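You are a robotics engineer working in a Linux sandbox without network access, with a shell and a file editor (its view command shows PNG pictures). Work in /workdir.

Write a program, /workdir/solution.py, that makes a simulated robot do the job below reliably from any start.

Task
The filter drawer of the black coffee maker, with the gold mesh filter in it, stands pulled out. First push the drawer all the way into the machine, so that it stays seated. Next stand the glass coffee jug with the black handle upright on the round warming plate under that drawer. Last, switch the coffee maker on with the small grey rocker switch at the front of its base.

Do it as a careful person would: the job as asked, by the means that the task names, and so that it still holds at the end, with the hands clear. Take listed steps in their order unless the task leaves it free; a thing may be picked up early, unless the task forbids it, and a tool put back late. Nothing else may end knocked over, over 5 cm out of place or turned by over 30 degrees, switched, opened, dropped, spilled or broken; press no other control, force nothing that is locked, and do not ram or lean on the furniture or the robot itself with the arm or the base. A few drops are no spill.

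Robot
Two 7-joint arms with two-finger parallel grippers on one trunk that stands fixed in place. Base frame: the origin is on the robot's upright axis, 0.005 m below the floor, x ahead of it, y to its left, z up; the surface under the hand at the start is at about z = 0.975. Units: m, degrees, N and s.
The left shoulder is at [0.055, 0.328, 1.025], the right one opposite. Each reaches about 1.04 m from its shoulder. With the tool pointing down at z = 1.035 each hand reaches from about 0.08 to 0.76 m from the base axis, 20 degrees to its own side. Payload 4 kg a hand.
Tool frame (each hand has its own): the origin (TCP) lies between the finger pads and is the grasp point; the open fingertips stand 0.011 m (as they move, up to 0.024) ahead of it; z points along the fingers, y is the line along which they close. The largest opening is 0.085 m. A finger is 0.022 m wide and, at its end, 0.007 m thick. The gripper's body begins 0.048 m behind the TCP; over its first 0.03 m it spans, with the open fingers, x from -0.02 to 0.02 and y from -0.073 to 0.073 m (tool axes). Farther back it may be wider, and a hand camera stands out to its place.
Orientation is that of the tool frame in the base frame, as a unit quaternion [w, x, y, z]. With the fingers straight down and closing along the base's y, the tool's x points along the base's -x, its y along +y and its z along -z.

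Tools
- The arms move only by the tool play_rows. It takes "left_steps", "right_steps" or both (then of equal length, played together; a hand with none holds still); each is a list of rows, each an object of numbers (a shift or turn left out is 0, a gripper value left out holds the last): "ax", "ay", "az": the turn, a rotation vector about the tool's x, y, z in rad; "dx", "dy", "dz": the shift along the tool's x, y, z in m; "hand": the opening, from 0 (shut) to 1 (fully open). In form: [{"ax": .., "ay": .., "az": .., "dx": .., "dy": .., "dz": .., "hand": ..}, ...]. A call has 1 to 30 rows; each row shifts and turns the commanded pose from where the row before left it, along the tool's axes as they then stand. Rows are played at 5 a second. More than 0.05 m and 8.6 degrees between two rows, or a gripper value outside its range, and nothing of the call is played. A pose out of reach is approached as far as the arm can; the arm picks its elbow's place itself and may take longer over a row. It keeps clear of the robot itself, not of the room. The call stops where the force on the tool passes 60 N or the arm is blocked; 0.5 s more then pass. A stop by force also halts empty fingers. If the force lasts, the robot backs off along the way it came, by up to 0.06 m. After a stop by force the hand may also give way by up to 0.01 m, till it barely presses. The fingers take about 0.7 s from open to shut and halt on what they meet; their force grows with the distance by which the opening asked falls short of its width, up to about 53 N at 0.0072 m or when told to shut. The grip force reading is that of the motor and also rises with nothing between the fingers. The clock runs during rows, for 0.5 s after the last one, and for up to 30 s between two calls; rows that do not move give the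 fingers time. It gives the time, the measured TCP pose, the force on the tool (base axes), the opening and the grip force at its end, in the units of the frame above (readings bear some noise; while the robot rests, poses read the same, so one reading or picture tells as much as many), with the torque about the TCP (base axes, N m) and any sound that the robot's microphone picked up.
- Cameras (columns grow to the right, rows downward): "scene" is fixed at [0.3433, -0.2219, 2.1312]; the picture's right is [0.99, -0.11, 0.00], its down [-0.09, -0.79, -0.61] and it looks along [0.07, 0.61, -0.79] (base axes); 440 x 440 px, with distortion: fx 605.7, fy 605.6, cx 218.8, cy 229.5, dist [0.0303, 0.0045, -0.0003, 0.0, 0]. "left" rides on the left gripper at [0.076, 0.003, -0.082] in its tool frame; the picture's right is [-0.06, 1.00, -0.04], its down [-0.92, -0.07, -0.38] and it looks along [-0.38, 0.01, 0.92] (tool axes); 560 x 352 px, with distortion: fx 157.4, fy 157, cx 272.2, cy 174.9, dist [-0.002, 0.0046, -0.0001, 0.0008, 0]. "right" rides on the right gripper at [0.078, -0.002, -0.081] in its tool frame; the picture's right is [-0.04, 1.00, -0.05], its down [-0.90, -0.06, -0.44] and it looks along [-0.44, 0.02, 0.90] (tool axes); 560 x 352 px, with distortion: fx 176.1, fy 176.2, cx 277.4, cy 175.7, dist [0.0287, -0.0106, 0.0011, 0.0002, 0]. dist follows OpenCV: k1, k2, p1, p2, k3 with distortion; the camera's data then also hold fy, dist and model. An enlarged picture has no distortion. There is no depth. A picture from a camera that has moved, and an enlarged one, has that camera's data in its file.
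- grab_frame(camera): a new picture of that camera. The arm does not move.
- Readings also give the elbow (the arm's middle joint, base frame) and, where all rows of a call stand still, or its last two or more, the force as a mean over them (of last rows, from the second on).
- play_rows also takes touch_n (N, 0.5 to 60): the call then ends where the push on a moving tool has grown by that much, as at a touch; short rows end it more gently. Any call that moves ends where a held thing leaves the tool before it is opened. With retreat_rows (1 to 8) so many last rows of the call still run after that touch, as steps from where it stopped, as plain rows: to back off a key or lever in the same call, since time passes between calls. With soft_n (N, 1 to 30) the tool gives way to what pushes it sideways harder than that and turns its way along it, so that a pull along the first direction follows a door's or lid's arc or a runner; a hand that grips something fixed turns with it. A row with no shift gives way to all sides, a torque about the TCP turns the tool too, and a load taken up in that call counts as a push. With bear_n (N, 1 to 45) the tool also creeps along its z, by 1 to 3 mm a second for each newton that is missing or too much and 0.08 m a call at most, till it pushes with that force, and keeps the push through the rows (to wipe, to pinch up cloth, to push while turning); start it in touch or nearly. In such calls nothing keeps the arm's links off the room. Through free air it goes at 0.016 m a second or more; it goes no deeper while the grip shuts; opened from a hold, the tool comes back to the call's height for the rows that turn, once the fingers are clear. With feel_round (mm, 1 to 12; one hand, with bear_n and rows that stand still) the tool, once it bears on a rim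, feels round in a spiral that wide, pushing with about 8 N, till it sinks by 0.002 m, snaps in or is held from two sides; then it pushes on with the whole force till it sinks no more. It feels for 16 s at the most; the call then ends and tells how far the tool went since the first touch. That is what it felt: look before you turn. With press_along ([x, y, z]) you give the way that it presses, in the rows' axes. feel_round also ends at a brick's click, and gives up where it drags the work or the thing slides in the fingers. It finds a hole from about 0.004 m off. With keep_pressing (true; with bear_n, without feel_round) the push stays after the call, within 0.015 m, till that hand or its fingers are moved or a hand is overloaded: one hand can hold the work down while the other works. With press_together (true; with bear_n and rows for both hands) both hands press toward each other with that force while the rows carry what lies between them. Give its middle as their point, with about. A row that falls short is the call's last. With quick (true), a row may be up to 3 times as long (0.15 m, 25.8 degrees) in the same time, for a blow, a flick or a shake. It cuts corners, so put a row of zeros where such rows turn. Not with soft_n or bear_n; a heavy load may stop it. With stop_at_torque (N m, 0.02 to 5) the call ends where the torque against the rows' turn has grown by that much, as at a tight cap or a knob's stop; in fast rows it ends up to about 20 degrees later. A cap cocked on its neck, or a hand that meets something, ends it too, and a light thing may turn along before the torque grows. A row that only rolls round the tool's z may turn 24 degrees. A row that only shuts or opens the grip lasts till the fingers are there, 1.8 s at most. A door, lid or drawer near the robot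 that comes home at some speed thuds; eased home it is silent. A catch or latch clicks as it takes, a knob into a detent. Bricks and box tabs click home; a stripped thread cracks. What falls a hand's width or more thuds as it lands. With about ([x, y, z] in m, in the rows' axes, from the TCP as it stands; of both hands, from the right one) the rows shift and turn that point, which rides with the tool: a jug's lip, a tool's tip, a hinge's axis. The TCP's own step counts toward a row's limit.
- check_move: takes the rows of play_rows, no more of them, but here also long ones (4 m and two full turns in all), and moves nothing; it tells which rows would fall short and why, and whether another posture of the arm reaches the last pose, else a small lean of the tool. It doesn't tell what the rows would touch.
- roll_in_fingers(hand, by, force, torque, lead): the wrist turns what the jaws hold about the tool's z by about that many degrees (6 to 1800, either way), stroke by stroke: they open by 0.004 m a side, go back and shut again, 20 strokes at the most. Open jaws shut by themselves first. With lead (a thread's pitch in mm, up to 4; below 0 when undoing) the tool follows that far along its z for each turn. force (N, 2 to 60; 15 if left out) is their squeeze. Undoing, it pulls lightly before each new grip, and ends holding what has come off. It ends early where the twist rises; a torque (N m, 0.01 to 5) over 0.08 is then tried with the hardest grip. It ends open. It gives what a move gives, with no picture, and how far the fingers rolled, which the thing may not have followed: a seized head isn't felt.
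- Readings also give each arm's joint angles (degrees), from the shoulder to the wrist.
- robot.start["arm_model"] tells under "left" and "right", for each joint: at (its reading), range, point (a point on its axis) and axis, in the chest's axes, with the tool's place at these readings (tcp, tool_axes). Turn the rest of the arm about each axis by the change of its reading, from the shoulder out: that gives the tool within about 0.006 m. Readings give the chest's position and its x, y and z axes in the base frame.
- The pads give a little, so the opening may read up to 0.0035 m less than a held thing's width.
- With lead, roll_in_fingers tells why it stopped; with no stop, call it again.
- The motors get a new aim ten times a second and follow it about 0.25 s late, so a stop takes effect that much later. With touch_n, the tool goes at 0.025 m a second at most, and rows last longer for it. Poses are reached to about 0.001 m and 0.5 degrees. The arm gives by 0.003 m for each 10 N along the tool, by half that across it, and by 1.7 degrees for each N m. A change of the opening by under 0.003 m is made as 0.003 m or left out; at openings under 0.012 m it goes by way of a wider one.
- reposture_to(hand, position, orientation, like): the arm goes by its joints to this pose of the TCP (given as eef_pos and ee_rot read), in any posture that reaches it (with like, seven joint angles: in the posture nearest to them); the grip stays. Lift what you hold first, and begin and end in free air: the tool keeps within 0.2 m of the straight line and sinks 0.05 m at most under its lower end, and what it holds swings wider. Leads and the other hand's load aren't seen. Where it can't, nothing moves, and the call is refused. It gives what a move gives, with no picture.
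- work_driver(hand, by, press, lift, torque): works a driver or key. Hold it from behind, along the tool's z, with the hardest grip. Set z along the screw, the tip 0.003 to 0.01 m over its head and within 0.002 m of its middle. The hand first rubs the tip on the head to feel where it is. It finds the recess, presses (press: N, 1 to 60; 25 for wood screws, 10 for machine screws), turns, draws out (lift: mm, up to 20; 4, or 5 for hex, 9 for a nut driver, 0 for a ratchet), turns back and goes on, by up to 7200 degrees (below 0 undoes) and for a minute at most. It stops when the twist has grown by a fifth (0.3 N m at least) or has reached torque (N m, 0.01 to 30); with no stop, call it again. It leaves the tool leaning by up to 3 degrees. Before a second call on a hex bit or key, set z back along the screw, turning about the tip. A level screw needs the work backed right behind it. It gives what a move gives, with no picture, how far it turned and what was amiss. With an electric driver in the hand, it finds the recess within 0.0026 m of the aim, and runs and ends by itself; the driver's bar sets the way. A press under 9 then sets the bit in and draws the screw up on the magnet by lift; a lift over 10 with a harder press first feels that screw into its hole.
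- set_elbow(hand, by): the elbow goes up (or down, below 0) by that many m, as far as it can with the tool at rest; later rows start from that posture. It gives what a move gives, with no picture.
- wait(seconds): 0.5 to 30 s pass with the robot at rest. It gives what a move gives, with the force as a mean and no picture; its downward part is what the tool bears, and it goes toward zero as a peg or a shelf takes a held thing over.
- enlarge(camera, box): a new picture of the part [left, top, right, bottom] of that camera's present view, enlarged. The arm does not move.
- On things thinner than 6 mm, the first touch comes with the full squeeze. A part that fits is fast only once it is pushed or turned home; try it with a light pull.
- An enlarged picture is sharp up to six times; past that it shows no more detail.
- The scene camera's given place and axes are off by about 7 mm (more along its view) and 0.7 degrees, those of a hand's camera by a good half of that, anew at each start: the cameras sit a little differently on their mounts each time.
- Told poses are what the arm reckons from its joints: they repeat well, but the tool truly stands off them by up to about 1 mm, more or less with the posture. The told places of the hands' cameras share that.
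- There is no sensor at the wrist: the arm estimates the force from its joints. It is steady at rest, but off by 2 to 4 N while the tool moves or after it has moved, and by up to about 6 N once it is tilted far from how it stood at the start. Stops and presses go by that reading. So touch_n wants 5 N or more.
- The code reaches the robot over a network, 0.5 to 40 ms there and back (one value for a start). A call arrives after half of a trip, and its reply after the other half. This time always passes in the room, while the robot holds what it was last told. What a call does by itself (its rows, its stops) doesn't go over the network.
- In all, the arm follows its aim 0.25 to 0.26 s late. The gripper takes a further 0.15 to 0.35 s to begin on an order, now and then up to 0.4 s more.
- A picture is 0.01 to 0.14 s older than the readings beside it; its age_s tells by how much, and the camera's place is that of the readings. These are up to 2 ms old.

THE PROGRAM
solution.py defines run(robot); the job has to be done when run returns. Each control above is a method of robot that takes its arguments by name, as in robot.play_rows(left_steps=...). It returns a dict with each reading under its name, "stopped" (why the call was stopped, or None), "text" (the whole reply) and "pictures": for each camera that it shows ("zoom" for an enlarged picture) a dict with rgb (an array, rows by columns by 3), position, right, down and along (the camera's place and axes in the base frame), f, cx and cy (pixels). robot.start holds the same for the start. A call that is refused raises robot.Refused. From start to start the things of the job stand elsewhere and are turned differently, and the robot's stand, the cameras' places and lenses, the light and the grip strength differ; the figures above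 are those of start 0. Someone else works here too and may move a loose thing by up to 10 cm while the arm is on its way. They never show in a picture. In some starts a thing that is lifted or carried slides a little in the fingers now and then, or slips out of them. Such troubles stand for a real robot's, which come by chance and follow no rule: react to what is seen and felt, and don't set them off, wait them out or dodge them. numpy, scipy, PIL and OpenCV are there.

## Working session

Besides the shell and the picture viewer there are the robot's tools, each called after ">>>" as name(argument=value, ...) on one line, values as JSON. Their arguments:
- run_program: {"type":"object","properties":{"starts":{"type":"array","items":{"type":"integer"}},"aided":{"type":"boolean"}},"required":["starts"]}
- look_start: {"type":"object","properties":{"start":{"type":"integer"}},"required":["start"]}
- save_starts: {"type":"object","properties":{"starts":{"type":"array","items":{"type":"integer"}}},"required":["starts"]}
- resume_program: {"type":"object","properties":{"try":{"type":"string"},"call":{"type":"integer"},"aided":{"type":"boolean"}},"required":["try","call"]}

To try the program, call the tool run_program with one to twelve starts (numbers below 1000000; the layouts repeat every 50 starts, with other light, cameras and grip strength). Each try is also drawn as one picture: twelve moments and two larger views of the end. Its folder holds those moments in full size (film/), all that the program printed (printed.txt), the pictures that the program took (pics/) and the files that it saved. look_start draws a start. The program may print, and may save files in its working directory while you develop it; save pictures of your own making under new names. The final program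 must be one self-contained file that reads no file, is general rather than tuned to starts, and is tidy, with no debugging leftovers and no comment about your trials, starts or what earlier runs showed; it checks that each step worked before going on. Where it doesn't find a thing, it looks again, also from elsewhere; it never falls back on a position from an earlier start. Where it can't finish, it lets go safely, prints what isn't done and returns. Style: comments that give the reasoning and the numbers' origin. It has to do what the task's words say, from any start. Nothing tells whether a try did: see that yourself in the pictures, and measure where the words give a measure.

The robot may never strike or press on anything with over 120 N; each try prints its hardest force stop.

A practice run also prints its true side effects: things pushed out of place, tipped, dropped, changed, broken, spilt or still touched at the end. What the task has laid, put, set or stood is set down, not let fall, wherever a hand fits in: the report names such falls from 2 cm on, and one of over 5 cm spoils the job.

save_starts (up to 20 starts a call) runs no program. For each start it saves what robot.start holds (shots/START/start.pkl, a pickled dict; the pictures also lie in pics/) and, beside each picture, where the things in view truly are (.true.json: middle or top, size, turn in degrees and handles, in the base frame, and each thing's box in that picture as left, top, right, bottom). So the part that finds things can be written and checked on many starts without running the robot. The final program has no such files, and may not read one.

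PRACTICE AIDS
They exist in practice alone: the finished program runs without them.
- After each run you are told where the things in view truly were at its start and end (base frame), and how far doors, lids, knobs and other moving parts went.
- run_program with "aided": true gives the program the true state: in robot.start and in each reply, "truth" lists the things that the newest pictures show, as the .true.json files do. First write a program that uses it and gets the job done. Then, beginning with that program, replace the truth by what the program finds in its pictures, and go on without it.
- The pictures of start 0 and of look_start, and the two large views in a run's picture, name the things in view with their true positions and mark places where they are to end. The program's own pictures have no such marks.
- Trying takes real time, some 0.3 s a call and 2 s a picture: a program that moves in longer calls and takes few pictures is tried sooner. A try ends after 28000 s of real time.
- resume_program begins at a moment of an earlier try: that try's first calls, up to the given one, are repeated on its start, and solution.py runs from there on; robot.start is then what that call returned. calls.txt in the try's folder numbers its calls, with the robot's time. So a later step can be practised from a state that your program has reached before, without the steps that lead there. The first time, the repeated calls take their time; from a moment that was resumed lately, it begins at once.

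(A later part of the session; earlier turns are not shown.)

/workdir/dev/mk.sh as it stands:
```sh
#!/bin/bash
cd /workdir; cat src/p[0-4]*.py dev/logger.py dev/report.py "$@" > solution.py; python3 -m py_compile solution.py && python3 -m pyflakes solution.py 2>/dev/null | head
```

```bash
cd /workdir && sed -n 301,600p src/p3*.py
```

```text
        nearest = np.where(np.abs(away) < 0.7, edges, 0.0).max(1)
        marks.met = nearest / (nearest + 0.03 ** 2)  # near 1 on an edge that stands out of grain
        self.covariance, self.fitted = covariance, marks
        return self

    def share(self, parts):
        """What share of the parts' marks met edges in the last fit; a few marks prove little."""
        met = self.fitted.met[np.isin(self.fitted.parts, parts)]
        return met.sum() / (len(met) + 2)

    def evidence(self, parts):
        """How many more of the parts' marks met an edge than the 45 % that do by chance."""
        return (self.fitted.met[np.isin(self.fitted.parts, parts)] - 0.45).sum()

    def contrast(self, picture, parts, places, reach):
        """A quick score for the parts at each place, from a few marks.

        It is how much more the brightness changes across their outline than along it,
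        between probes that reach so far to either side.
        """
        marks = self.marks(picture, parts, 0.025 * picture.data['f'], beyond_view=True)
        matrix, shift = self.frame(parts[0], picture)
        steps = reach * np.array([marks.normals, unit(np.cross(marks.normals, marks.points))])
        probes = (marks.points + np.array([steps, -steps]) - shift) @ np.linalg.inv(matrix).T
        turns = Rotation.from_euler('z', -places[:, 3:4], degrees=True).as_matrix()
        points = probes.reshape(-1, 3) @ (turns * places[:, 4, None, None]) + places[:, None, :3]
        seen = place(inverse(compose(picture.camera, self[picture.side])), points)
        change = np.subtract(*np.split(picture.sample(marks.level, seen), 2, axis=1))
        across, along = np.split(np.tanh(np.abs(change) / (40 * reach)), 2, axis=1)
        return np.nansum(across - along, 1) / (len(marks.points) + 5)

    def search(self, picture, parts, places, guess, reach, count):
        """The guesses for the most likely few of the places (x, y, z, yaw, scale)."""
        # Places that are seen from the same side, to a seventh of a radian, share one outline.
        back = Rotation.from_euler('z', -places[:, 3:4], degrees=True)
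        aspects = np.rint(7 * unit(back.apply(picture.camera[:3] - places[:, :3]))) @ (400, 20, 1)
        scores = np.zeros(len(places))
        for aspect in np.unique(aspects):
            alike = np.flatnonzero(aspects == aspect)
            typical = self.assuming(guess(*places[alike[len(alike) // 2]]))
            scores[alike] = typical.contrast(picture, parts, places[alike], reach)
        places, guesses = places[np.argsort(-scores)], []
        while len(guesses) < count and len(places):
            guesses.append(guess(*places[0]))
            # Places nearer to it than this would end in the same fit.
            places = places[(np.abs(places - places[0]) > (0.03, 0.03, 0.02, 10, 1)).any(1)]
        return guesses


class Scene:
    """What is known of the machine and the jug, and the looks that keep it up to date.

    Each look tells whether it has made its thing out.
    """
    # The share of an outline that lies on edges is about 0.85 where it belongs, and up to 0.6
    # by chance. Less is asked of the machine, as the jug may hide a part of it.
    FOUND, MACHINE_FOUND = 0.7, 0.64

    def __init__(self):
        self.estimate = Estimate()
        self.estimate.assume('drawer', 0.92 * DRAWER_TRAVEL, 0.01)  # it "stands pulled out"
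        self.kitchen = None  # the machine's pose before it was touched
        self.jug_known = False

    machine = property(lambda self: self.estimate.pose('machine'))
    jug = property(lambda self: self.estimate.pose('jug'))
    yaw = property(lambda self: self.machine[3])
    inward = property(lambda self: rotation(self.machine).apply((1, 0, 0)))
    scale = property(lambda self: self.estimate['scale'])
    drawer = property(lambda self: self.estimate['drawer'])
    rocker = property(lambda self: self.estimate['rocker'])
    parts = property(lambda self: MACHINE_PARTS + (JUG_PARTS if self.jug_known else ()))

    def point(self, *local):
        """From the machine's frame, at nominal size, to the base frame."""
        return place(self.machine, self.scale * np.array(local, float))

    def local(self, point):
        """From the base frame to the machine's, at nominal size."""
        return place(inverse(self.machine), point) / self.scale

    def obstacles(self, drawer):
        """Pairs of a frame and the boxes in it, with the drawer that far open."""
        if self.kitchen is None:
            return [(np.zeros(6), np.array(UNSEEN))]
        out = np.array(((drawer, 0, 0), (0, 0, 0)))
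        machine = [BASE, COLUMN, TANK, HOUSING, SHOULDER, LID, DRAWER_FRONT - out, PULL - out]
        kitchen = KITCHEN if self.jug_known else (*KITCHEN, JUG_ZONE)
        return [(self.machine, self.scale * np.array(machine)),
                (self.kitchen, self.scale * np.array(kitchen))]

    def jug_obstacle(self):
        """The jug as balls in the base frame."""
        if not self.jug_known:
            return np.zeros((0, 4))
        balls = jug_balls(self.scale)
        return with_radii(place(self.jug, balls[:, :3]), balls[:, 3])

    def fits(self, picture, parts, guesses, judged):
        """A fit from each guess; the first is the one that suits the judged parts best."""
        fits = [self.estimate.assuming(guess).fit(picture, parts) for guess in guesses]
        return sorted(fits, key=lambda fit: -fit.evidence(judged))

    def accept(self, fit, *checks, least=FOUND):
        """Take the fit over if it lays each of those groups of parts on edges."""
        good = all(fit.share(parts) > least for parts in checks)
        if good:
            self.estimate = fit
        return good

    def see_pads(self, arm):
        """The open fingers' pads are a known target that shows how the camera sits on its mount."""
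        pads = np.concatenate([body.corners for body in BODIES['pads']])
        self.estimate.fit(Picture(arm, place(arm.pose, 1.3 * pads)), ['pads'])

    def find_machine(self, arm):
        """Search all of the counter that the robot can reach, in any kitchen's size."""
        def guess(x, y, z, yaw, scale, doubt=0.02):
            # The height follows from the scale, but for the robot's stand of about 1 cm.
            return {'machine': ((x, y, 0, yaw, 0, 0), (doubt, doubt, 0.007, 250 * doubt, 0, 0)),
                    'scale': (scale, doubt), 'drawer': (self.drawer, 0.01)}

        # Half a step of this grid moves the outline by about the probes' reach of 9 mm.
        grid = itertools.product(np.arange(0.55, 1.1, 0.025), np.arange(-0.7, 0.7, 0.016),
                                 range(-50, 51, 10), np.arange(0.85, 1.08, 0.02))
        places = np.array([(x, y, COUNTER_HEIGHT * scale, yaw, scale) for x, y, yaw, scale in grid])
        picture = Picture(arm)
        guesses = self.estimate.search(picture, MACHINE_PARTS, places, guess, 0.009, 20)
        fits = self.fits(picture, MACHINE_PARTS, guesses, MACHINE_PARTS)
        # The whole view tells the direction; distance and yaw take an enlarged one.
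        picture = Picture(arm, fits[0].bounds(MACHINE_PARTS, 0.04))
        fits = self.fits(picture, MACHINE_PARTS, guesses, MACHINE_PARTS)
        for doubt in (0.02, 0.012, 0.007):
            guesses = [guess(*fit['machine'][:4] + (0, 0, 0, turn * doubt), fit['scale'], doubt)
                       for fit in fits[:3] for turn in (-400, 0, 400)]
            fits = self.fits(picture, MACHINE_PARTS, guesses, MACHINE_PARTS)
        return (self.accept(fits[0], MACHINE_PARTS, least=self.MACHINE_FOUND)
                and self.see_machine(arm))

    def machine_guesses(self, doubt=0.008):
        """Guesses for a machine that a push may have shifted so far.

        There are three yaws, as the tank's edges are easily taken for the column's.
        """
        self.estimate.loosen('machine', (doubt, doubt, 0.0005, 1.5, 0, 0))
        return [{'machine': (self.estimate['machine'] + (0, 0, 0, turn, 0, 0), None)}
                for turn in (-3, 0, 3)]

    def see_machine(self, arm):
        """See where the machine is and how far its drawer is open."""
        whole = self.estimate.assuming({'drawer': (DRAWER_TRAVEL, 0)}).bounds(MACHINE_PARTS)
        guesses = [{**guess, 'drawer': (opening, 0.008)} for guess in self.machine_guesses()
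                   for opening in np.linspace(0, DRAWER_TRAVEL, 9)]
        fit = self.fits(Picture(arm, whole), self.parts, guesses, MACHINE_PARTS)[0]
        if not self.accept(fit, ['machine'], ['drawer'], least=self.MACHINE_FOUND):
            return False
        # Closer pictures of its foot and of its head give the last millimetres.
        self.estimate.loosen('drawer', 0.002)
        head = np.r_[self.estimate.bounds(['drawer']), self.point(*corners(LID)[:4])]
        for points in (self.point(*corners(BASE, 0.015)), head):
            self.estimate.fit(Picture(arm, points), self.parts)
        if self.kitchen is None:
            self.kitchen = self.machine
        return True

    def see_base(self, arm, doubt=0.008):
        """See where the front of the base is, which may be that far off."""
        front = ((-0.1, -0.16, 0), (0.06, 0.08, 0.045))  # with the plate and the rocker
        picture = Picture(arm, self.point(*corners(front, 0.015)))
        fits = self.fits(picture, self.parts, self.machine_guesses(doubt), MACHINE_PARTS)
        return self.accept(fits[0], MACHINE_PARTS, least=self.MACHINE_FOUND)

    def see_rocker(self, arm):
        """See how the rocker stands; the lamps beside it show exactly where the base is."""
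        panel = ((-0.105, -0.065, -0.005), (-0.085, 0.025, 0.048))
        picture = Picture(arm, self.point(*corners(panel)))
        angles = (-ROCKER_THROW, 0, ROCKER_THROW)
        for _ in range(2):  # the second fit is free of the pull toward the first guess
            guesses = [{'rocker': (angle, ROCKER_THROW / 2)} for angle in angles]
            fit = max(self.fits(picture, self.parts, guesses, ['rocker']),
                      key=lambda fit: fit.share(['rocker']))
            angles = [fit['rocker']]
        return self.accept(fit, ['rocker'])

    def find_jug(self, arm):
        """Search the counter and the plate for the jug's body, then all round it for the handle."""
        def guess(x, y, z, heading=0, turn=0):
            return {'jug': ((x, y, z, heading, 0, 0), (0.006, 0.006, 0.001, turn, 0, 0))}

        # From beyond the counter's edge to the base, and from the drying mat to the wall.
        grid = itertools.product(np.arange(-0.5, -0.13, 0.004), np.arange(-0.2, 0.09, 0.004), [0])
        places = np.array([(*spot, 0, self.scale) for spot in self.point(*grid)])
        picture = Picture(arm)
        guesses = self.estimate.search(
            picture, ['jug'], places, lambda x, y, *_: guess(x, y, 0), 0.003, 8)
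        guesses.append(guess(*self.machine[:2], self.scale * PLATE_Z))
        body = self.fits(picture, (*MACHINE_PARTS, 'jug'), guesses, ['jug'])[0]
        handles = place(body.pose('jug'), ring(0.11, 0.13, 12))
        picture = Picture(arm, np.r_[body.bounds(['jug']), handles])
        guesses = [guess(*body['jug'][:3], heading, 7) for heading in range(0, 360, 18)]
        fit = self.fits(picture, MACHINE_PARTS + JUG_PARTS, guesses, JUG_PARTS)[0]
        # The body has some 130 marks; under half of them, at the view's edge, may match by chance.
        in_view = np.count_nonzero(fit.fitted.parts == 'jug') > 60
        self.jug_known = in_view and self.accept(fit, ['jug'], ['handle'])
        return self.jug_known

    def jug_guess(self, pose, spread):
        return {'jug': (shifted(pose, (0, 0, -self.machine[2])), spread)}

    def expect_jug(self, pose):
        """Note where the hand has brought the jug."""
        self.estimate = self.estimate.assuming(self.jug_guess(pose, None))

    def see_jug(self, arm, *guesses):
        """Look for the jug near where it is expected. Its glass often shows but faintly.

        A later guess has to beat the first one by more marks than chance would give it.
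        """
        picture = Picture(arm, self.estimate.bounds(JUG_PARTS))
        fits = [self.estimate.assuming(guess).fit(picture, self.parts) for guess in guesses]
        best = max(fits, key=lambda fit: fit.evidence(JUG_PARTS) + 6.5 * (fit is fits[0]))
        return best.share(['jug']) > 0.5 and self.accept(best, JUG_PARTS)

    def jug_in_place(self, arm):
        """See whether the jug stands where it was last seen or set down, and where exactly.

        A fit that ends about twice its spread away may be a wrong one, and doesn't count.
        """
        expected = self.jug
        return (self.see_jug(arm, self.jug_guess(expected, (0.006, 0.006, 0.002, 6, 0, 0)))
                and extent(difference(self.jug, expected), 0.012, 10) < 1)

    def see_held_jug(self, arm, hold):
        """Between the pads the jug pivots about the closing line, or it slides down along them."""
        def slips(*sizes):  # along and about the tool's axes
            return wrap([compose(compose(arm.pose, slip), inverse(hold)) - jug
                         for slip in np.diag(sizes)])

        jug = compose(arm.pose, inverse(hold))
        self.expect_jug(jug)
        return self.see_jug(
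            arm, self.jug_guess(jug, slips(0.003, 0.001, 0.003, 3, 3, 5)),
            self.jug_guess(shifted(jug, (0, 0, -0.01)), slips(0.009, 0.001, 0.009, 2, 2, 2)))
```

```bash
cd /workdir && sed -n 1,300p src/p4*.py
```

```text
# ======== The job


def grasp_at(hand, thickness=None, cost=0.0):
    """A way to hold the jug: the hand's pose in the jug's frame, and the reverse."""
    return SimpleNamespace(hand=hand, jug=inverse(hand), thickness=thickness, cost=cost)


def placing_grasps(scale):
    """On the handle's bend, which can't pivot between the pads as a straight bar can.

    Steeper than 45 degrees the hand would not pass under the drawer's handle.
    """
    return [grasp_at(tool_pose(scale * np.array((0.105, 0.0, 0.125)), 180, pitch),
                     2 * HANDLE_RADIUS * scale, 0.02 * (45 - pitch))
            for pitch in (45, 39, 30, 20)]


def turning_grasps(scale):
    """From above: on the handle's top bar or, where the hand has no room there, on the rim."""
    bar = [grasp_at(tool_pose(scale * np.array((0.084, 0.0, 0.14)), yaw, pitch),
                    2 * HANDLE_RADIUS * scale, 0.02 * (90 - pitch))
           for yaw in (0, 180) for pitch in (90, 70, 55)]
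    points = scale * ring(RIM_RADIUS, JUG_HEIGHT + 0.002, 12)  # the handle joins at the first
    rim = [grasp_at(tool_pose(points[i], 30 * i + side, pitch),
                    RIM_THICKNESS * scale, 3 + 0.05 * (90 - pitch))
           for i in range(1, 12) for side in (-90, 90) for pitch in (90, 65, 45)]
    return bar + rim + placing_grasps(scale)


def squeezes(scale):
    """Ways to span the base's front edge, one fingertip on the base and one on the rocker.

    Each has, in the machine's frame, the pose of the upper fingertip, the direction from
    the lower finger to the upper, and the opening at which both touch.
    """
    found, spot = [], scale * np.array(ROCKER_SPOT)
    # Rolled by about a quarter turn, the fingers close one under the other.
    rolls = np.outer((-1, 1), range(50, 131, 10)).ravel()
    for yaw, pitch, roll in itertools.product(range(-8, 41, 8), (41, 47, 53, 59, 64), rolls):
        turn = Rotation.from_euler('ZYZ', (yaw, 90 + pitch, roll), degrees=True)
        across, closing, _ = turn.as_matrix().T
        closing = closing * np.sign(closing[2])
        leading = FINGER_HALF_WIDTH * across * np.sign(across[0])   # the corner on the rocker
        hanging = -FINGER_HALF_WIDTH * across * np.sign(across[2])  # the corner on the base
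        opening = (scale * BASE[1][2] - (spot - leading + hanging)[2]) / closing[2]
        upper_tip = spot - leading + opening * closing
        # The foothold has to lie on the 19 mm between the base's edge and the jug, better
        # past the edge's rounding; and the closing has to go mainly into the machine.
        inset = (upper_tip + hanging)[0] - scale * BASE[0][0]
        if 0.002 < inset < 0.019 * scale and closing[0] > 0.6:
            found.append(SimpleNamespace(
                pose=pose_of(upper_tip, turn), closing=closing, opening=opening,
                cost=2 * closing[1] ** 2 + 1000 * max(0.006 - inset, 0.0)))
    return found


class Job:
    """The three steps, each as a look that tells whether it is done and an attempt at it."""
    OPENING = 0.05  # leaves 18 mm on each side of the handle
    LIFT = 0.012    # how high the jug's foot is carried over what it crosses
    RUN_UP = 0.06   # the hand comes and goes so far along its fingers: about their length
    # Headings of the jug's handle, where 180 is straight out: before the base, and on the
    # plate with their costs. Around 195 the handle hangs over the hand's way to the switch.
    ENTRIES = (180, 195, 210, 225)
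    HEADINGS = {172: 0.3, 180: 0.3, 187: 1.0, 195: 4.0, 203: 1.0, 210: 0.0}
    BEFORE_BASE = -0.18  # where the jug's belly is still 2 cm from the base
    # Spots of the counter that leave room for the handle to swing round.
    PIVOTS = ((-0.27, -0.05, 0), (-0.27, 0, 0), (-0.35, -0.03, 0), (-0.2, -0.03, 0))
    # Views, in the order in which they are tried: the target in the machine's frame, and the
    # camera's distance, yaw and dip. They come from the right, away from the side wall; from
    # aside, the drawer's opening and the rocker's tilt show.
    DRAWER_VIEWS = [((-0.1, -0.02, 0.15), 0.4, yaw, dip)
                    for yaw, dip in ((25, 28), (38, 38), (12, 20))]
    JUG_VIEWS = [((x, -0.02, 0.08), 0.32, yaw, dip) for x, yaw, dip in
                 ((-0.28, 10, 68), (-0.12, 20, 45), (-0.38, 30, 70), (-0.25, 45, 55))]
    SWITCH_VIEWS = [((-0.09, -0.01, 0.04), 0.25, yaw, dip)
                    for yaw, dip in ((20, 38), (28, 28), (5, 30))]

    def __init__(self, robot):
        self.arm, self.idle_arm = Arm(robot, 'left'), Arm(robot, 'right')
        self.scene = Scene()
        self.hold = None     # the hand's pose in the frame of the jug that it holds
        self.trail = []      # the poses of the jug since the hand went for it
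        self.dead_ends = []  # poses of the jug from which there was no way onto the plate
        self.pushed = 0      # how often the drawer has been pushed
        self.squeezed = []   # for each squeeze, how far the fingers were told to close

    # ---- getting about and looking

    def routes(self):
        return Routes(self.arm, self.idle_arm, self.scene)

    def travel(self, *poses, **options):
        """A move on which nothing is meant to stop the hand."""
        if not self.arm.move(*poses, **options):
            raise Mishap(self.arm.reply['stopped'])

    def go(self, plan):
        """Go along the way that plan() gives, to the end of its approach; None if there is none.

        Where the arm does not take the posture that was foreseen, the plan is made anew.
        """
        for _ in range(6):
            way, first = plan(), 1
            if way is None:
                break
            if way.swing:
                index, joints = way.swing
                self.travel(*way.poses[1:index])
                first = index + 1
                if not (self.arm.reposture(way.poses[index], joints)
                        and self.arm.reaches(way.poses[first:])):
                    continue
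            index, joints = way.arrival
            self.travel(*way.poses[first:index])
            if index is None or not self.arm.strayed(joints):
                return way
        return None

    def press(self, direction, depth, force):
        """Go on by millimetres till the push that way has grown by the force, or to that depth."""
        before = self.arm.push
        for _ in range(round(depth / 0.001)):
            going = self.arm.nudge(0.001 * np.asarray(direction))
            if not going or (self.arm.push - before) @ direction > force:
                break

    def bear_down(self, force, floor):
        """Raise or lower the hand, not under the floor, till it bears down with that force."""
        arm = self.arm
        for _ in range(20):
            # Reaching out, the arm gives by 0.6 mm a newton or more, so 0.4 can't overshoot.
            # It counts as blocked once it gives by about 3 cm, which leaves 6 mm for the push.
            sink = np.clip(4e-4 * (force + arm.push[2]), -0.005, 0.005)
            sink = min(sink, arm.pose[2] - floor, 0.024 - arm.give)
            if abs(sink) < 0.001 or not arm.nudge((0, 0, -sink)):
                break

    def view(self, target, distance, yaw, dip):
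        """Bring the camera as near to that view of the target as there is room for."""
        def viewpoint(way):
            further, aside, steeper = way.change
            heading, pitch = self.scene.yaw + yaw + aside, dip + steeper
            eye = backed(tool_pose(self.scene.point(*target), heading, pitch), distance + further)
            # 17 degrees above the tool's axis is the middle of what the fingers leave in view.
            pose = tool_pose(eye[:3], heading, pitch + 17)
            return np.r_[place(pose, -self.arm.camera), pose[3:]]

        def plan():
            changes = list(itertools.product((0, 0.05), (0, -15, 15, -30, 30), (0, -12, 12, -24)))
            routes = self.routes().branch(
                'change', changes, lambda change: np.abs(change) @ (20, 0.04, 0.08))
            return routes.approach(viewpoint, self.arm.opening).best()

        self.go(plan)
        self.arm.grip(FULL_OPENING)  # shut fingers would hide the middle of the view

    def survey(self, outward, pitch):
        """Look for the machine from above the shoulder, where nothing unseen can be in the way."""
        side = 1 if self.arm.side == 'left' else -1
        wrists = corners(((0.08, 0.25 * side, 1.56), (0.13, 0.2 * side, 1.62)))

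        def lookout(way):  # the wrist is 0.31 m behind the TCP
            return backed(tool_pose(way.wrist, outward * side, pitch), -0.31)

        def plan():
            # First straight up, well over a jug's height: the fingers may begin in its mouth.
            routes = self.routes().extend(lambda way: raised(way.poses[0], 1.22), FULL_OPENING)
            routes = routes.branch('wrist', wrists, lambda at: 20 * np.abs(at - wrists[0]).sum())
            swung = routes.swing(lookout, FULL_OPENING)
            routes.extend(lookout, FULL_OPENING).ways += swung.ways
            return routes.best()

        if self.go(plan) is None:
            return False
        self.scene.see_pads(self.arm)
        return self.scene.find_machine(self.arm)

    def find_machine(self):
        """Look round with one hand after the other; the one whose shoulder is nearer works."""
        for outward, pitch, _ in itertools.product((10, -25), (41, 52), range(2)):
            if self.survey(outward, pitch):
                break
            self.arm, self.idle_arm = self.idle_arm, self.arm
        else:
            raise GiveUp('the coffee maker was not found')
        own, other = (np.linalg.norm(arm.points[1] - self.scene.machine[:3])
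                      for arm in (self.arm, self.idle_arm))
        if other < own:
            self.arm, self.idle_arm = self.idle_arm, self.arm
            self.survey(0, 41)

    def inspect(self, see, what, views):
        """Look from one view after the other; where all fail, find the machine afresh first."""
        for afresh in (False, True):
            if afresh:
                self.find_machine()
            for view in views:
                self.view(*view)
                if see(self.arm):
                    return
        raise GiveUp(f'{what} could not be made out')

    # ---- the drawer

    def drawer_is_shut(self):
        """Sight may be off by 4 mm, but seldom by 1.5: early on, that is worth a second push."""
        self.inspect(self.scene.see_machine, 'the drawer', self.DRAWER_VIEWS)
        return self.scene.drawer < (0.004 if self.pushed > 1 or self.squeezed else 0.0015)

    def pushing_pose(self, way, opening):
        """The shut fingertips on the front of the drawer when it is that far open.

        The fingers pass 4 mm over the drawer's handle, so they can't slip when they bear down.
        """
        scene = self.scene
        yaw, pitch = np.radians((way.yaw, way.pitch))
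        (front, _, _), (bar_x, _, bar_z) = DRAWER_FRONT[0], np.mean(PULL, 0)
        # A little to the right, toward the middle of the machine's footprint.
        bar = scene.point(bar_x - opening, -0.012, bar_z)
        over_bar = (FINGER_HALF_WIDTH + scene.scale * (PULL[1][2] - bar_z)) / np.cos(pitch) + 0.004
        # How far the fingers reach past the bar till a corner of theirs meets the front.
        ahead = (scene.scale * (front - bar_x) - FINGER_THICKNESS * np.sin(yaw)) / np.cos(yaw)
        reach = (ahead - FINGER_HALF_WIDTH * np.sin(pitch)) / np.cos(pitch)
        pose = tool_pose(bar + (0, 0, over_bar), scene.yaw + way.yaw, way.pitch)
        return backed(pose, tip_reach(0.0) - reach)

    def plan_pushing(self):
        def at_front(way):
            return self.pushing_pose(way, self.scene.drawer)

        routes = self.routes().branch('yaw', (0, 10, 20, 30), lambda yaw: 0.03 * yaw)
        routes = routes.branch('pitch', (45, 38, 30, 20), lambda pitch: 0.03 * abs(38 - pitch))
        routes = routes.approach(lambda way: backed(at_front(way), self.RUN_UP), 0.0)
        routes.extend(at_front, 0.0, touching=True)
        routes.obstacles = self.scene.obstacles(0.0)  # the drawer goes in before the hand
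        return routes.extend(lambda way: self.pushing_pose(way, 0.0), 0.0, touching=True).best()

    def push_drawer(self):
        """Push the drawer home, bearing down on its handle so that the light machine stays put."""
        arm, scene = self.arm, self.scene
        arm.grip(0.0)
        way = self.go(self.plan_pushing)
        if way is None:
            raise GiveUp('the hand has no way to the drawer')
        scene.see_base(arm, 0.004)
        self.travel(backed(self.pushing_pose(way, scene.drawer), 0.01), touch_n=10)
        arm.tare()
        self.travel(self.pushing_pose(way, scene.drawer), speed=0.02)
        pushes, floor = [0.0], self.pushing_pose(way, 0.0)[2] - 0.018
        # In three stretches with a look after each, as the seat moves if the machine slides.
        # The last aims 4 mm past the seat, which shows as 8 N more than the running drawer takes.
        for rest in (0.06, 0.015, -0.004):
            seat = self.pushing_pose(way, 0.0)
            limit = 40 if rest > 0 else np.median(pushes[-5:]) + 8  # a drawer takes up to 36 N
            for _ in range(60):
                to_go = (seat - arm.pose)[:3] @ scene.inward
                if to_go <= rest or pushes[-1] >= limit:
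                    break
                # A push 0.28 m up tips the machine back, a load before its feet tips it forward,
                # and its own weight holds 0.5 N m. Its feet hold 3 N and a fifth of the load.
                balance = (0.28 * pushes[-1] + 0.5) / (0.02 + to_go)
                self.bear_down(np.clip(min(balance, 5 * (pushes[-1] - 3)), 0, 35), floor)
                if not arm.nudge(0.004 * scene.inward, speed=0.01):
                    break
                pushes.append(arm.push @ scene.inward)
            scene.estimate.assume('drawer', max(to_go, 0.0) / scene.scale, 0.004)
            scene.see_base(arm, 0.004)
        self.pushed += 1
        self.leave_drawer(floor)

    def leave_drawer(self, floor):
        """Take the fingers off the drawer so that it stays seated."""
        arm, inward = self.arm, self.scene.inward
        seated = arm.pose
        # The push is eased to 9 N before the load comes off, or the machine would slide.
        self.press(-inward, 0.01, arm.push @ inward - 9)
        self.bear_down(0, floor)
        # As they rise off its handle, the fingers may drag a light drawer along. So they
        # touch it home once more, with the millimetre to spare that the arm may fall short.
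        arm.move(raised(arm.pose, arm.pose[2] + 0.015, slant=0.3), speed=0.02)
        arm.nudge(((seated - arm.pose)[:3] @ inward + 0.001) * inward, speed=0.01)
        arm.move(backed(arm.pose, self.RUN_UP), speed=0.08)

    # ---- the jug

    def jug_is_on_plate(self):
        scene = self.scene
        if not (scene.jug_known and scene.jug_in_place(self.arm) or scene.find_jug(self.arm)):
            self.inspect(scene.find_jug, 'an upright jug', self.JUG_VIEWS)
        x, y, z = scene.local(scene.jug[:3])
        return np.hypot(x, y) < 0.012 and z > PLATE_Z / 2  # so all of its foot is on the plate

    def routes_to_jug(self, grasps):
        """Ways to take the jug with one of those grasps and to lift it."""
        def taking(way):
            return compose(way.jug, way.grasp.hand)
```

```bash
cd /workdir && sed -n 301,600p src/p4*.py
```

```text
        routes = self.routes().branch('jug', [self.scene.jug])
        routes = routes.branch('grasp', grasps, lambda grasp: grasp.cost)
        routes = routes.approach(lambda way: backed(taking(way), self.RUN_UP), self.OPENING)
        routes.extend(taking, self.OPENING, touching=True).keep(200)
        return self.carried(routes, lambda way: shifted(way.jug, (0, 0, self.LIFT)))

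    def carried(self, routes, jug):
        """Add a leg that carries the jug to the pose jug(way)."""
        return routes.extend(
            lambda way: compose(jug(way), way.grasp.hand), self.OPENING, carrying=True)

    def lifted_jug(self, spot, heading):
        """The jug's pose as it is carried over that spot of the machine's frame."""
        return np.r_[self.scene.point(*spot) + (0, 0, self.LIFT), self.scene.yaw + heading, 0, 0]

    def placing_stations(self, way):
        """The jug's poses on its way in: low before the base, raised there, and over the plate.

        It stays low for as long as it can, so that it has not far to fall.
        """
        x, y, z = self.scene.local(way.jug[:3])
        low = max(x, self.BEFORE_BASE - 0.04), np.clip(y, -0.05, 0.01), z
        return [self.lifted_jug(low, way.entry),
                self.lifted_jug((max(x, self.BEFORE_BASE), 0, PLATE_Z), way.entry),
                self.lifted_jug((0, 0, PLATE_Z), way.heading)]

    def plan_placing(self):
        routes = self.routes_to_jug(placing_grasps(self.scene.scale)).branch('entry', self.ENTRIES)
        routes = routes.branch('heading', self.HEADINGS, self.HEADINGS.get)
        for i in range(3):
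            self.carried(routes, lambda way, i=i: self.placing_stations(way)[i])
        return routes.best()

    def staging_poses(self):
        """Lifted poses from which the jug could be put in, and what that would cost.

        They are found backward: by taking the jug off the plate in thought.
        """
        routes = self.routes().branch('heading', self.HEADINGS, self.HEADINGS.get)
        routes = routes.branch('grasp', placing_grasps(self.scene.scale), lambda grasp: grasp.cost)
        routes = routes.swing(
            lambda way: compose(self.lifted_jug((0, 0, PLATE_Z), way.heading), way.grasp.hand),
            self.OPENING, imagined=True).keep(40).branch('entry', self.ENTRIES)
        self.carried(routes, lambda way: self.lifted_jug((self.BEFORE_BASE, 0, PLATE_Z), way.entry))
        routes = routes.keep(60).branch('spot', list(itertools.product(
            (self.BEFORE_BASE, -0.22, -0.27, -0.33), (-0.05, -0.02, 0.01), (0.0,))))
        for way in routes.ways:
            way.jug = shifted(self.lifted_jug(way.spot, way.entry), (0, 0, -self.LIFT))
        self.carried(routes, lambda way: self.placing_stations(way)[0])
        self.carried(routes, lambda way: shifted(way.jug, (0, 0, self.LIFT)))
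        routes.extend(
            lambda way: backed(way.poses[-1], self.RUN_UP + 0.01), self.OPENING, carrying=True)
        best = {}
        for way in routes.keep(None).ways:
            if all(extent(difference(way.jug, jug), 0.015, 10) > 1 for jug in self.dead_ends):
                best.setdefault(way.entry, way)
        return {tuple(shifted(way.jug, (0, 0, self.LIFT))): way.cost for way in best.values()}

    def turning_stations(self, way):
        """The jug's poses: where it has room to turn, half turned, turned, and over its goal."""
        pivot = self.lifted_jug(way.pivot, 0)[:3]
        spin, goal = way.turn
        stations = ((pivot, 0.0), (pivot, 0.5), (pivot, 1.0), (goal or pivot, 1.0))
        return [np.r_[position, way.jug[3] + part * spin, 0, 0] for position, part in stations]

    def plan_turning(self):
        """Stand the jug where it can be put in from; failing that, turn it part of the way."""
        jug, stagings = self.scene.jug, self.staging_poses()
        routes = self.routes_to_jug(turning_grasps(self.scene.scale))
        routes = routes.branch('pivot', self.PIVOTS).branch('turn', [(0.0, None)])
        self.carried(routes, lambda way: self.turning_stations(way)[0]).keep(300)
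        for rest in (0, 50, 110):  # the degrees that are left to the next grasp
            turns = {}
            for staging, cost in stagings.items():
                short = wrap(staging[3] - jug[3])
                for whole in (short, short - np.copysign(360, short)):  # either way round
                    if abs(whole) >= 1.3 * rest:
                        spin = whole - np.copysign(rest, whole)
                        turns.setdefault((spin, None if rest else staging[:3]), 2 * cost)
            turned = routes.branch('turn', turns, turns.get)
            for i in (1, 2, 3):
                self.carried(turned, lambda way, i=i: self.turning_stations(way)[i])
            turned.extend(lambda way: backed(way.poses[-1], 0.05), self.OPENING, carrying=True)
            way = turned.best()
            if way is not None:
                return way
        return None

    def take_jug(self, way):
        """After a last look, grip the jug and lift it; the opening tells what was gripped."""
        scene, arm = self.scene, self.arm
        if not scene.jug_in_place(arm):
            raise Mishap('the jug has been moved')
        self.trail = [scene.jug]
        self.travel(compose(scene.jug, way.grasp.hand), touch_n=10)
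        arm.grip(0.0)
        if abs(arm.opening - way.grasp.thickness) > 0.004:  # the pads give by up to 3.5 mm
            raise Mishap('the fingers missed the jug')
        self.hold = way.grasp.hand
        self.carry(shifted(scene.jug, (0, 0, self.LIFT)))
        self.check_hold()

    def carry(self, jug, **options):
        """Bring the held jug to that pose."""
        self.travel(compose(jug, self.hold), speed=0.08, **options)
        self.trail.append(jug)

    def holds_jug(self):
        return self.hold is not None and self.arm.opening > 0.003  # half of the rim's thickness

    def check_hold(self):
        """See how the jug has slid in the fingers; the next move makes up for it."""
        if not self.holds_jug():
            raise Mishap('the jug slipped out of the fingers')
        seen = self.scene.see_held_jug(self.arm, self.hold)
        self.hold = compose(inverse(self.scene.jug), self.arm.pose)
        return seen

    def set_down(self):
        """Lower the jug till the counter or the plate has taken over most of its 5 N."""
        scene = self.scene
        if self.arm.nudge((0, 0, 0.005 - self.LIFT), speed=0.01, touch_n=7):
            self.press((0, 0, -1), 0.025, 3.5)
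        jug = compose(self.arm.pose, inverse(self.hold))
        x, y, _ = scene.local(jug[:3])
        scene.expect_jug(np.r_[scene.point(x, y, PLATE_Z if x > BASE[0][0] else 0), jug[3], 0, 0])

    def release(self):
        self.arm.grip(self.OPENING)
        self.hold, self.trail = None, []
        self.arm.move(backed(self.arm.pose, self.RUN_UP), speed=0.08)

    def let_go(self):
        """End a hold safely: the jug goes back the way it came and is set down."""
        if self.holds_jug():
            self.arm.move(*(compose(jug, self.hold) for jug in self.trail[:0:-1]), speed=0.08)
            self.set_down()
        if self.trail:
            self.release()

    def place_jug(self, way):
        """Carry the jug over the plate; near the machine a touch stops it."""
        self.take_jug(way)
        before, level, over = self.placing_stations(way)
        self.carry(before)
        self.carry(level, touch_n=8)
        if not self.check_hold():
            raise Mishap('the jug has slid far in the fingers')
        self.carry(level, touch_n=8)
        if np.linalg.norm((self.hold - way.grasp.hand)[:3]) > 0.005:  # more than sight is off
            routes = self.routes().branch('grasp', [grasp_at(self.hold)])
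            if not self.carried(routes, lambda _: over).ways:
                raise Mishap('the jug has slid so far that the hand would meet the drawer')
        self.carry(over, touch_n=8)
        # Under the drawer there is no room to lift a jug that has slid; it is only centred.
        self.check_hold()
        self.carry(np.r_[over[:2], min(over[2], self.scene.jug[2]), over[3:]], touch_n=8)

    def turn_jug(self, way):
        """Turn the jug low over the counter, and level it again at the end."""
        self.take_jug(way)
        stations = self.turning_stations(way)
        for station in stations:
            self.carry(station)
        self.check_hold()
        self.carry(stations[-1])

    def move_jug(self):
        """Put the jug on the plate or, if its handle is out of reach for that, turn it first."""
        self.arm.grip(self.OPENING)
        way = self.go(self.plan_placing)
        if way is not None:
            self.place_jug(way)
        else:
            self.dead_ends.append(self.scene.jug)
            way = self.go(self.plan_turning)
            if way is None:
                raise GiveUp('the hand has no way to take the jug')
            self.turn_jug(way)
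        self.set_down()
        self.release()

    # ---- the switch

    def machine_is_on(self):
        """The task says that it is off, so no look counts as on before the rocker was pressed."""
        scene = self.scene
        self.inspect(lambda arm: scene.see_base(arm) and scene.see_rocker(arm),
                     'the switch', self.SWITCH_VIEWS)
        return bool(self.squeezed) and scene.rocker > ROCKER_ON

    def squeezing_pose(self, way, height):
        """The upper fingertip that high over its foothold, the lower one 8 mm off the rocker."""
        squeeze = way.squeeze
        opening = squeeze.opening + 0.008
        pose = shifted(squeeze.pose, (0, 0, height) - squeeze.closing * opening / 2)
        return compose(self.scene.machine, backed(pose, tip_reach(opening)))

    def plan_switching(self):
        opening, options = self.arm.opening, squeezes(self.scene.scale)
        routes = self.routes().branch('squeeze', options, lambda option: option.cost)
        routes = routes.approach(
            lambda way: backed(self.squeezing_pose(way, 0.005), self.RUN_UP + 0.01), opening)
        return routes.extend(lambda way: self.squeezing_pose(way, 0), opening, touching=True).best()

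    def squeeze_rocker(self):
        """Press the rocker by closing the fingers, while the upper one pins the machine down.

        A plain push would slide the machine away before a stiff rocker gives. Such a rocker
        feels just like one at its stop, and closing on against the stop drags the fingers
        over it. So a squeeze ends early, but never at the same stroke as one before it.
        """
        arm, scene = self.arm, self.scene
        arm.grip(0.04)  # midway between the narrow squeezes and the wide ones
        way = self.go(self.plan_switching)
        if way is None:
            raise GiveUp('the hand has no way to the switch')
        contact, closing = way.squeeze.opening, rotation(scene.machine).apply(way.squeeze.closing)
        arm.grip(contact + 0.008)
        scene.see_base(arm, 0.002)
        for _ in range(2):  # the second move makes up for what the first fell short
            self.travel(self.squeezing_pose(way, 0.005), touch_n=10)
        arm.tare()
        floor = arm.pose[2] - 0.014  # the lower finger stays off the counter
        for depth in itertools.count(STROKE - 0.008, STROKE):
            # The foothold holds by friction, so the hand bears down about as hard as it grips.
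            self.bear_down(np.clip(arm.read('grip_force'), 13, 19), floor)
            before = arm.opening
            # The robot stops the call where a pinched thing gives way. The rocker's throw takes
            # about 4.5 mm of closing; asking for as much again gives some 20 N.
            thrown = not arm.grip(max(contact - depth, 0.0)) or arm.opening < contact - 0.0045
            if depth > (0 if thrown else 0.009) and depth not in self.squeezed:
                break
            # The hand follows the closing. Under a hard grip it also rocks by 1.5 degrees about
            # the upper fingertip, against the twist by which the wrist gives way.
            pose = shifted(arm.pose, closing * (before - arm.opening) / 2)
            fingers = rotation(pose).apply((0, 0, 1))
            rock = 1.5 * (arm.read('grip_force') > 12) * np.cross(fingers, closing)
            lever = closing * arm.opening / 2 + fingers * tip_reach(arm.opening)
            arm.move(changed(pose, np.r_[np.cross(lever, np.radians(rock)), rock]))
        self.squeezed.append(depth)
        # The fingers draw off lengthwise: if they opened or rose, they would wipe the rocker back.
        arm.move(backed(arm.pose, 0.008), speed=0.005)
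        if arm.read('grip_force') > 8:  # they still pinch, and would take the machine along
            arm.grip(arm.opening)
        for distance in (0.01, self.RUN_UP - 0.01):
            arm.move(backed(arm.pose, distance))

    # ---- the whole

    def achieve(self, is_done, attempt, attempts):
        """Make attempts till the look shows that it is done."""
        for made in range(attempts + 1):
            try:
                if is_done():
                    return
                if made < attempts:
                    attempt()
            except Mishap as mishap:
                print(f'Beginning anew: {mishap}')
                self.let_go()
        raise GiveUp(f'{attempts} attempts failed')

    def withdraw(self):
        """Let go of what is held, and take the hand well away from the machine."""
        self.let_go()
        if self.scene.kitchen is not None:
            with contextlib.suppress(Mishap):
                self.view(*self.DRAWER_VIEWS[0])


def run(robot):
    """Do the three steps in their order; if one can't be done, stop there and say so."""
    job = Job(robot)
    drawer = 'shut the filter drawer', job.drawer_is_shut, job.push_drawer, 5
    # The jug may take four grasps even where it is not moved and does not slip.
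    jug = 'stand the jug on the warming plate', job.jug_is_on_plate, job.move_jug, 12
    switch = 'switch the coffee maker on', job.machine_is_on, job.squeeze_rocker, 5
    steps = [drawer, jug, switch, drawer, jug]  # the first two have to hold in the end, too
    try:
        job.find_machine()
        while steps:
            job.achieve(*steps[0][1:])
            del steps[0]
    except (GiveUp, Mishap, robot.Refused) as reason:
        undone = steps[:-2] or steps[:1]
        print(f'Not done: {"; ".join(step[0] for step in undone)} ({reason}).')
    job.withdraw()
```

```bash
cd /workdir && dev/mk.sh && cat dev/logger.py dev/report.py
```

```text
# ---- practice logging
import pickle, time
np.set_printoptions(precision=1, suppress=True, linewidth=200)
LOG, TR, TRUTH, JOB = [], [], {}, []
def true_state(T):
    dr = T['filter drawer']; c = T['coffee carafe']
    a = -np.array(dr['axis']); a /= np.linalg.norm(a)
    k = dr['shut_open'][1] / 0.133
    if 'warming plate' in T:
        k = (dr['handles'][0][2] - T['warming plate']['top'][2]) / 0.235
    o = np.array(dr['handles'][0]) + a * (dr['now'] + 0.108 * k); o[2] -= 0.278 * k
    h = c['yaw'] - 90; d = np.array([np.cos(np.radians(h)), np.sin(np.radians(h)), 0])
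    jug = np.r_[(np.array(c['centre']) - 0.0235 * k * d)[:2], c['foot_top_z'][0], h, 0, 0]
    sw = T.get('coffee maker switch', {'now': -12})['now']
    return np.r_[o, np.degrees(np.arctan2(a[1], a[0])), 0, 0], k, dr['now'] / k, jug, sw
import sys
class Tap:
    """The robot, noting every picture."""
    def __init__(s, robot): s.robot = robot; TRUTH.update({t['name']: t for t in robot.start.get('truth', [])})
    def __getattr__(s, name): return getattr(s.robot, name)
    def enlarge(s, camera, box):
        r = s.robot.enlarge(camera=camera, box=box); f = sys._getframe(1); arm = f.f_locals['arm']
        names = []
        while f is not None and len(names) < 6: names.append(f.f_code.co_name); f = f.f_back
        seen = {t['name']: t for t in r.get('truth', [])}; TRUTH.update(seen)
        LOG.append(dict(name='<'.join(names[1:]), side=camera, pic=r['pictures']['zoom'], pose=arm.pose, opening=arm.opening, T=dict(TRUTH), seen=list(seen), box=box,
                        prior=(JOB[0].scene.estimate.values.copy(), JOB[0].scene.estimate.covariance.copy()), clock=arm.reply['clock']))
        return r
_init = Job.__init__
def init(self, robot): _init(self, robot); JOB[:] = [self]
Job.__init__ = init
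_play = Arm.play
def play(self, rows, **o):
    q0, pose0 = self.joints, self.pose
    r = _play(self, rows, **o)
    if not r and not ('left the tool' in self.reply['stopped'] and JOB[0].hold is None): print('STOP', self.reply['stopped'][:60], end='; ')
    TR.append(dict(pose=self.pose, q=self.joints, q0=q0, pose0=pose0, F=self.read('contact_force'), M=self.read('wrist_torque'), w=self.opening, gf=self.read('grip_force'), rows=rows, heard=self.reply.get('heard'), clock=self.reply['clock'], T={t['name']: t for t in self.reply.get('truth', []) if 'coffee' in t['name'] or 'drawer' in t['name']}))
    return r
Arm.play = play
_run = run
def run(robot):
    try: _run(Tap(robot))
    finally: pickle.dump(dict(start=robot.start, log=LOG, tr=TR), open('log.pkl', 'wb'))

# ---- practice reporting
def errors(sc):
    if 'filter drawer' not in TRUTH: return None
    m, k, d, j, r = true_state(TRUTH); M = sc.machine; c = TRUTH['coffee carafe']
    e = place(inverse(m), sc.point(-0.09, 0, 0.04)) - k * np.array((-0.09, 0, 0.04))
    cen = place(sc.jug, sc.scale * np.array((0.0235, 0, 0.0745)))
    return dict(m='%.0f,%.0f,%.0f,%.1f,k%.0f' % (*(e * 1e3), M[3] - m[3], 1e3 * (sc.scale - k)), d='%.0f/%.0f' % (sc.drawer * 1e3, d * 1e3), r='%.0f/%.0f' % (sc.rocker, r),
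                j='%.0f,%.0f' % (1e3 * np.linalg.norm((cen - c['centre'])[:2]), wrap(sc.jug[3] - j[3])))
SH = []
_acc = Scene.accept
def accept(self, fit, *checks, **k): SH.append(min(fit.share(p) for p in checks)); return _acc(self, fit, *checks, **k)
Scene.accept = accept
def watch(name, tag, keys):
    f = getattr(Scene, name)
    def g(self, *a, **k):
        SH.clear(); ok = f(self, *a, **k); SH.append(1); e = errors(self)
        if e is None: e = dict(m='', d='%.0f' % (1e3 * self.drawer), r='%.0f' % self.rocker, j='')
        odd = [x for x in keys if e[x] and (x in 'dr' or max(abs(float(v)) for v in e[x].split(',')[:4]) > 4)]
        if odd or not ok or min(SH) < 0.76: print(f"{tag}{'' if ok else '!'}{100 * min(SH):.0f}", *(e[x] for x in odd), end='; ')
        return ok
    setattr(Scene, name, g)
for a in (('see_machine', 'M', 'md'), ('find_jug', 'FJ', 'j'), ('jug_in_place', 'J', 'j'), ('see_held_jug', 'H', 'j'), ('see_rocker', 'R', 'r'), ('see_base', 'B', 'm')): watch(*a)
_best = Routes.best
def best(self):
    w = _best(self)
    if w is None: print('-', end=' '); return w
    if hasattr(w, 'grasp'): print('\n', 'turn %.0f' % w.turn[0] if hasattr(w, 'turn') else 'place %d' % w.heading, '%.0fmm p%.0f c%.1f' % (w.grasp.thickness * 1e3, wrap(w.grasp.hand[5] - 90), w.cost), end='; ')
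    if hasattr(w, 'squeeze'): print('\n sq c%.1f w%.0f' % (w.squeeze.cost, 1e3 * w.squeeze.opening), *rotation(w.squeeze.pose).as_euler('ZYZ', degrees=True).round().astype(int), end='; ')
    if w.swing: print('swing', end=' ')
    return w
Routes.best = best
```

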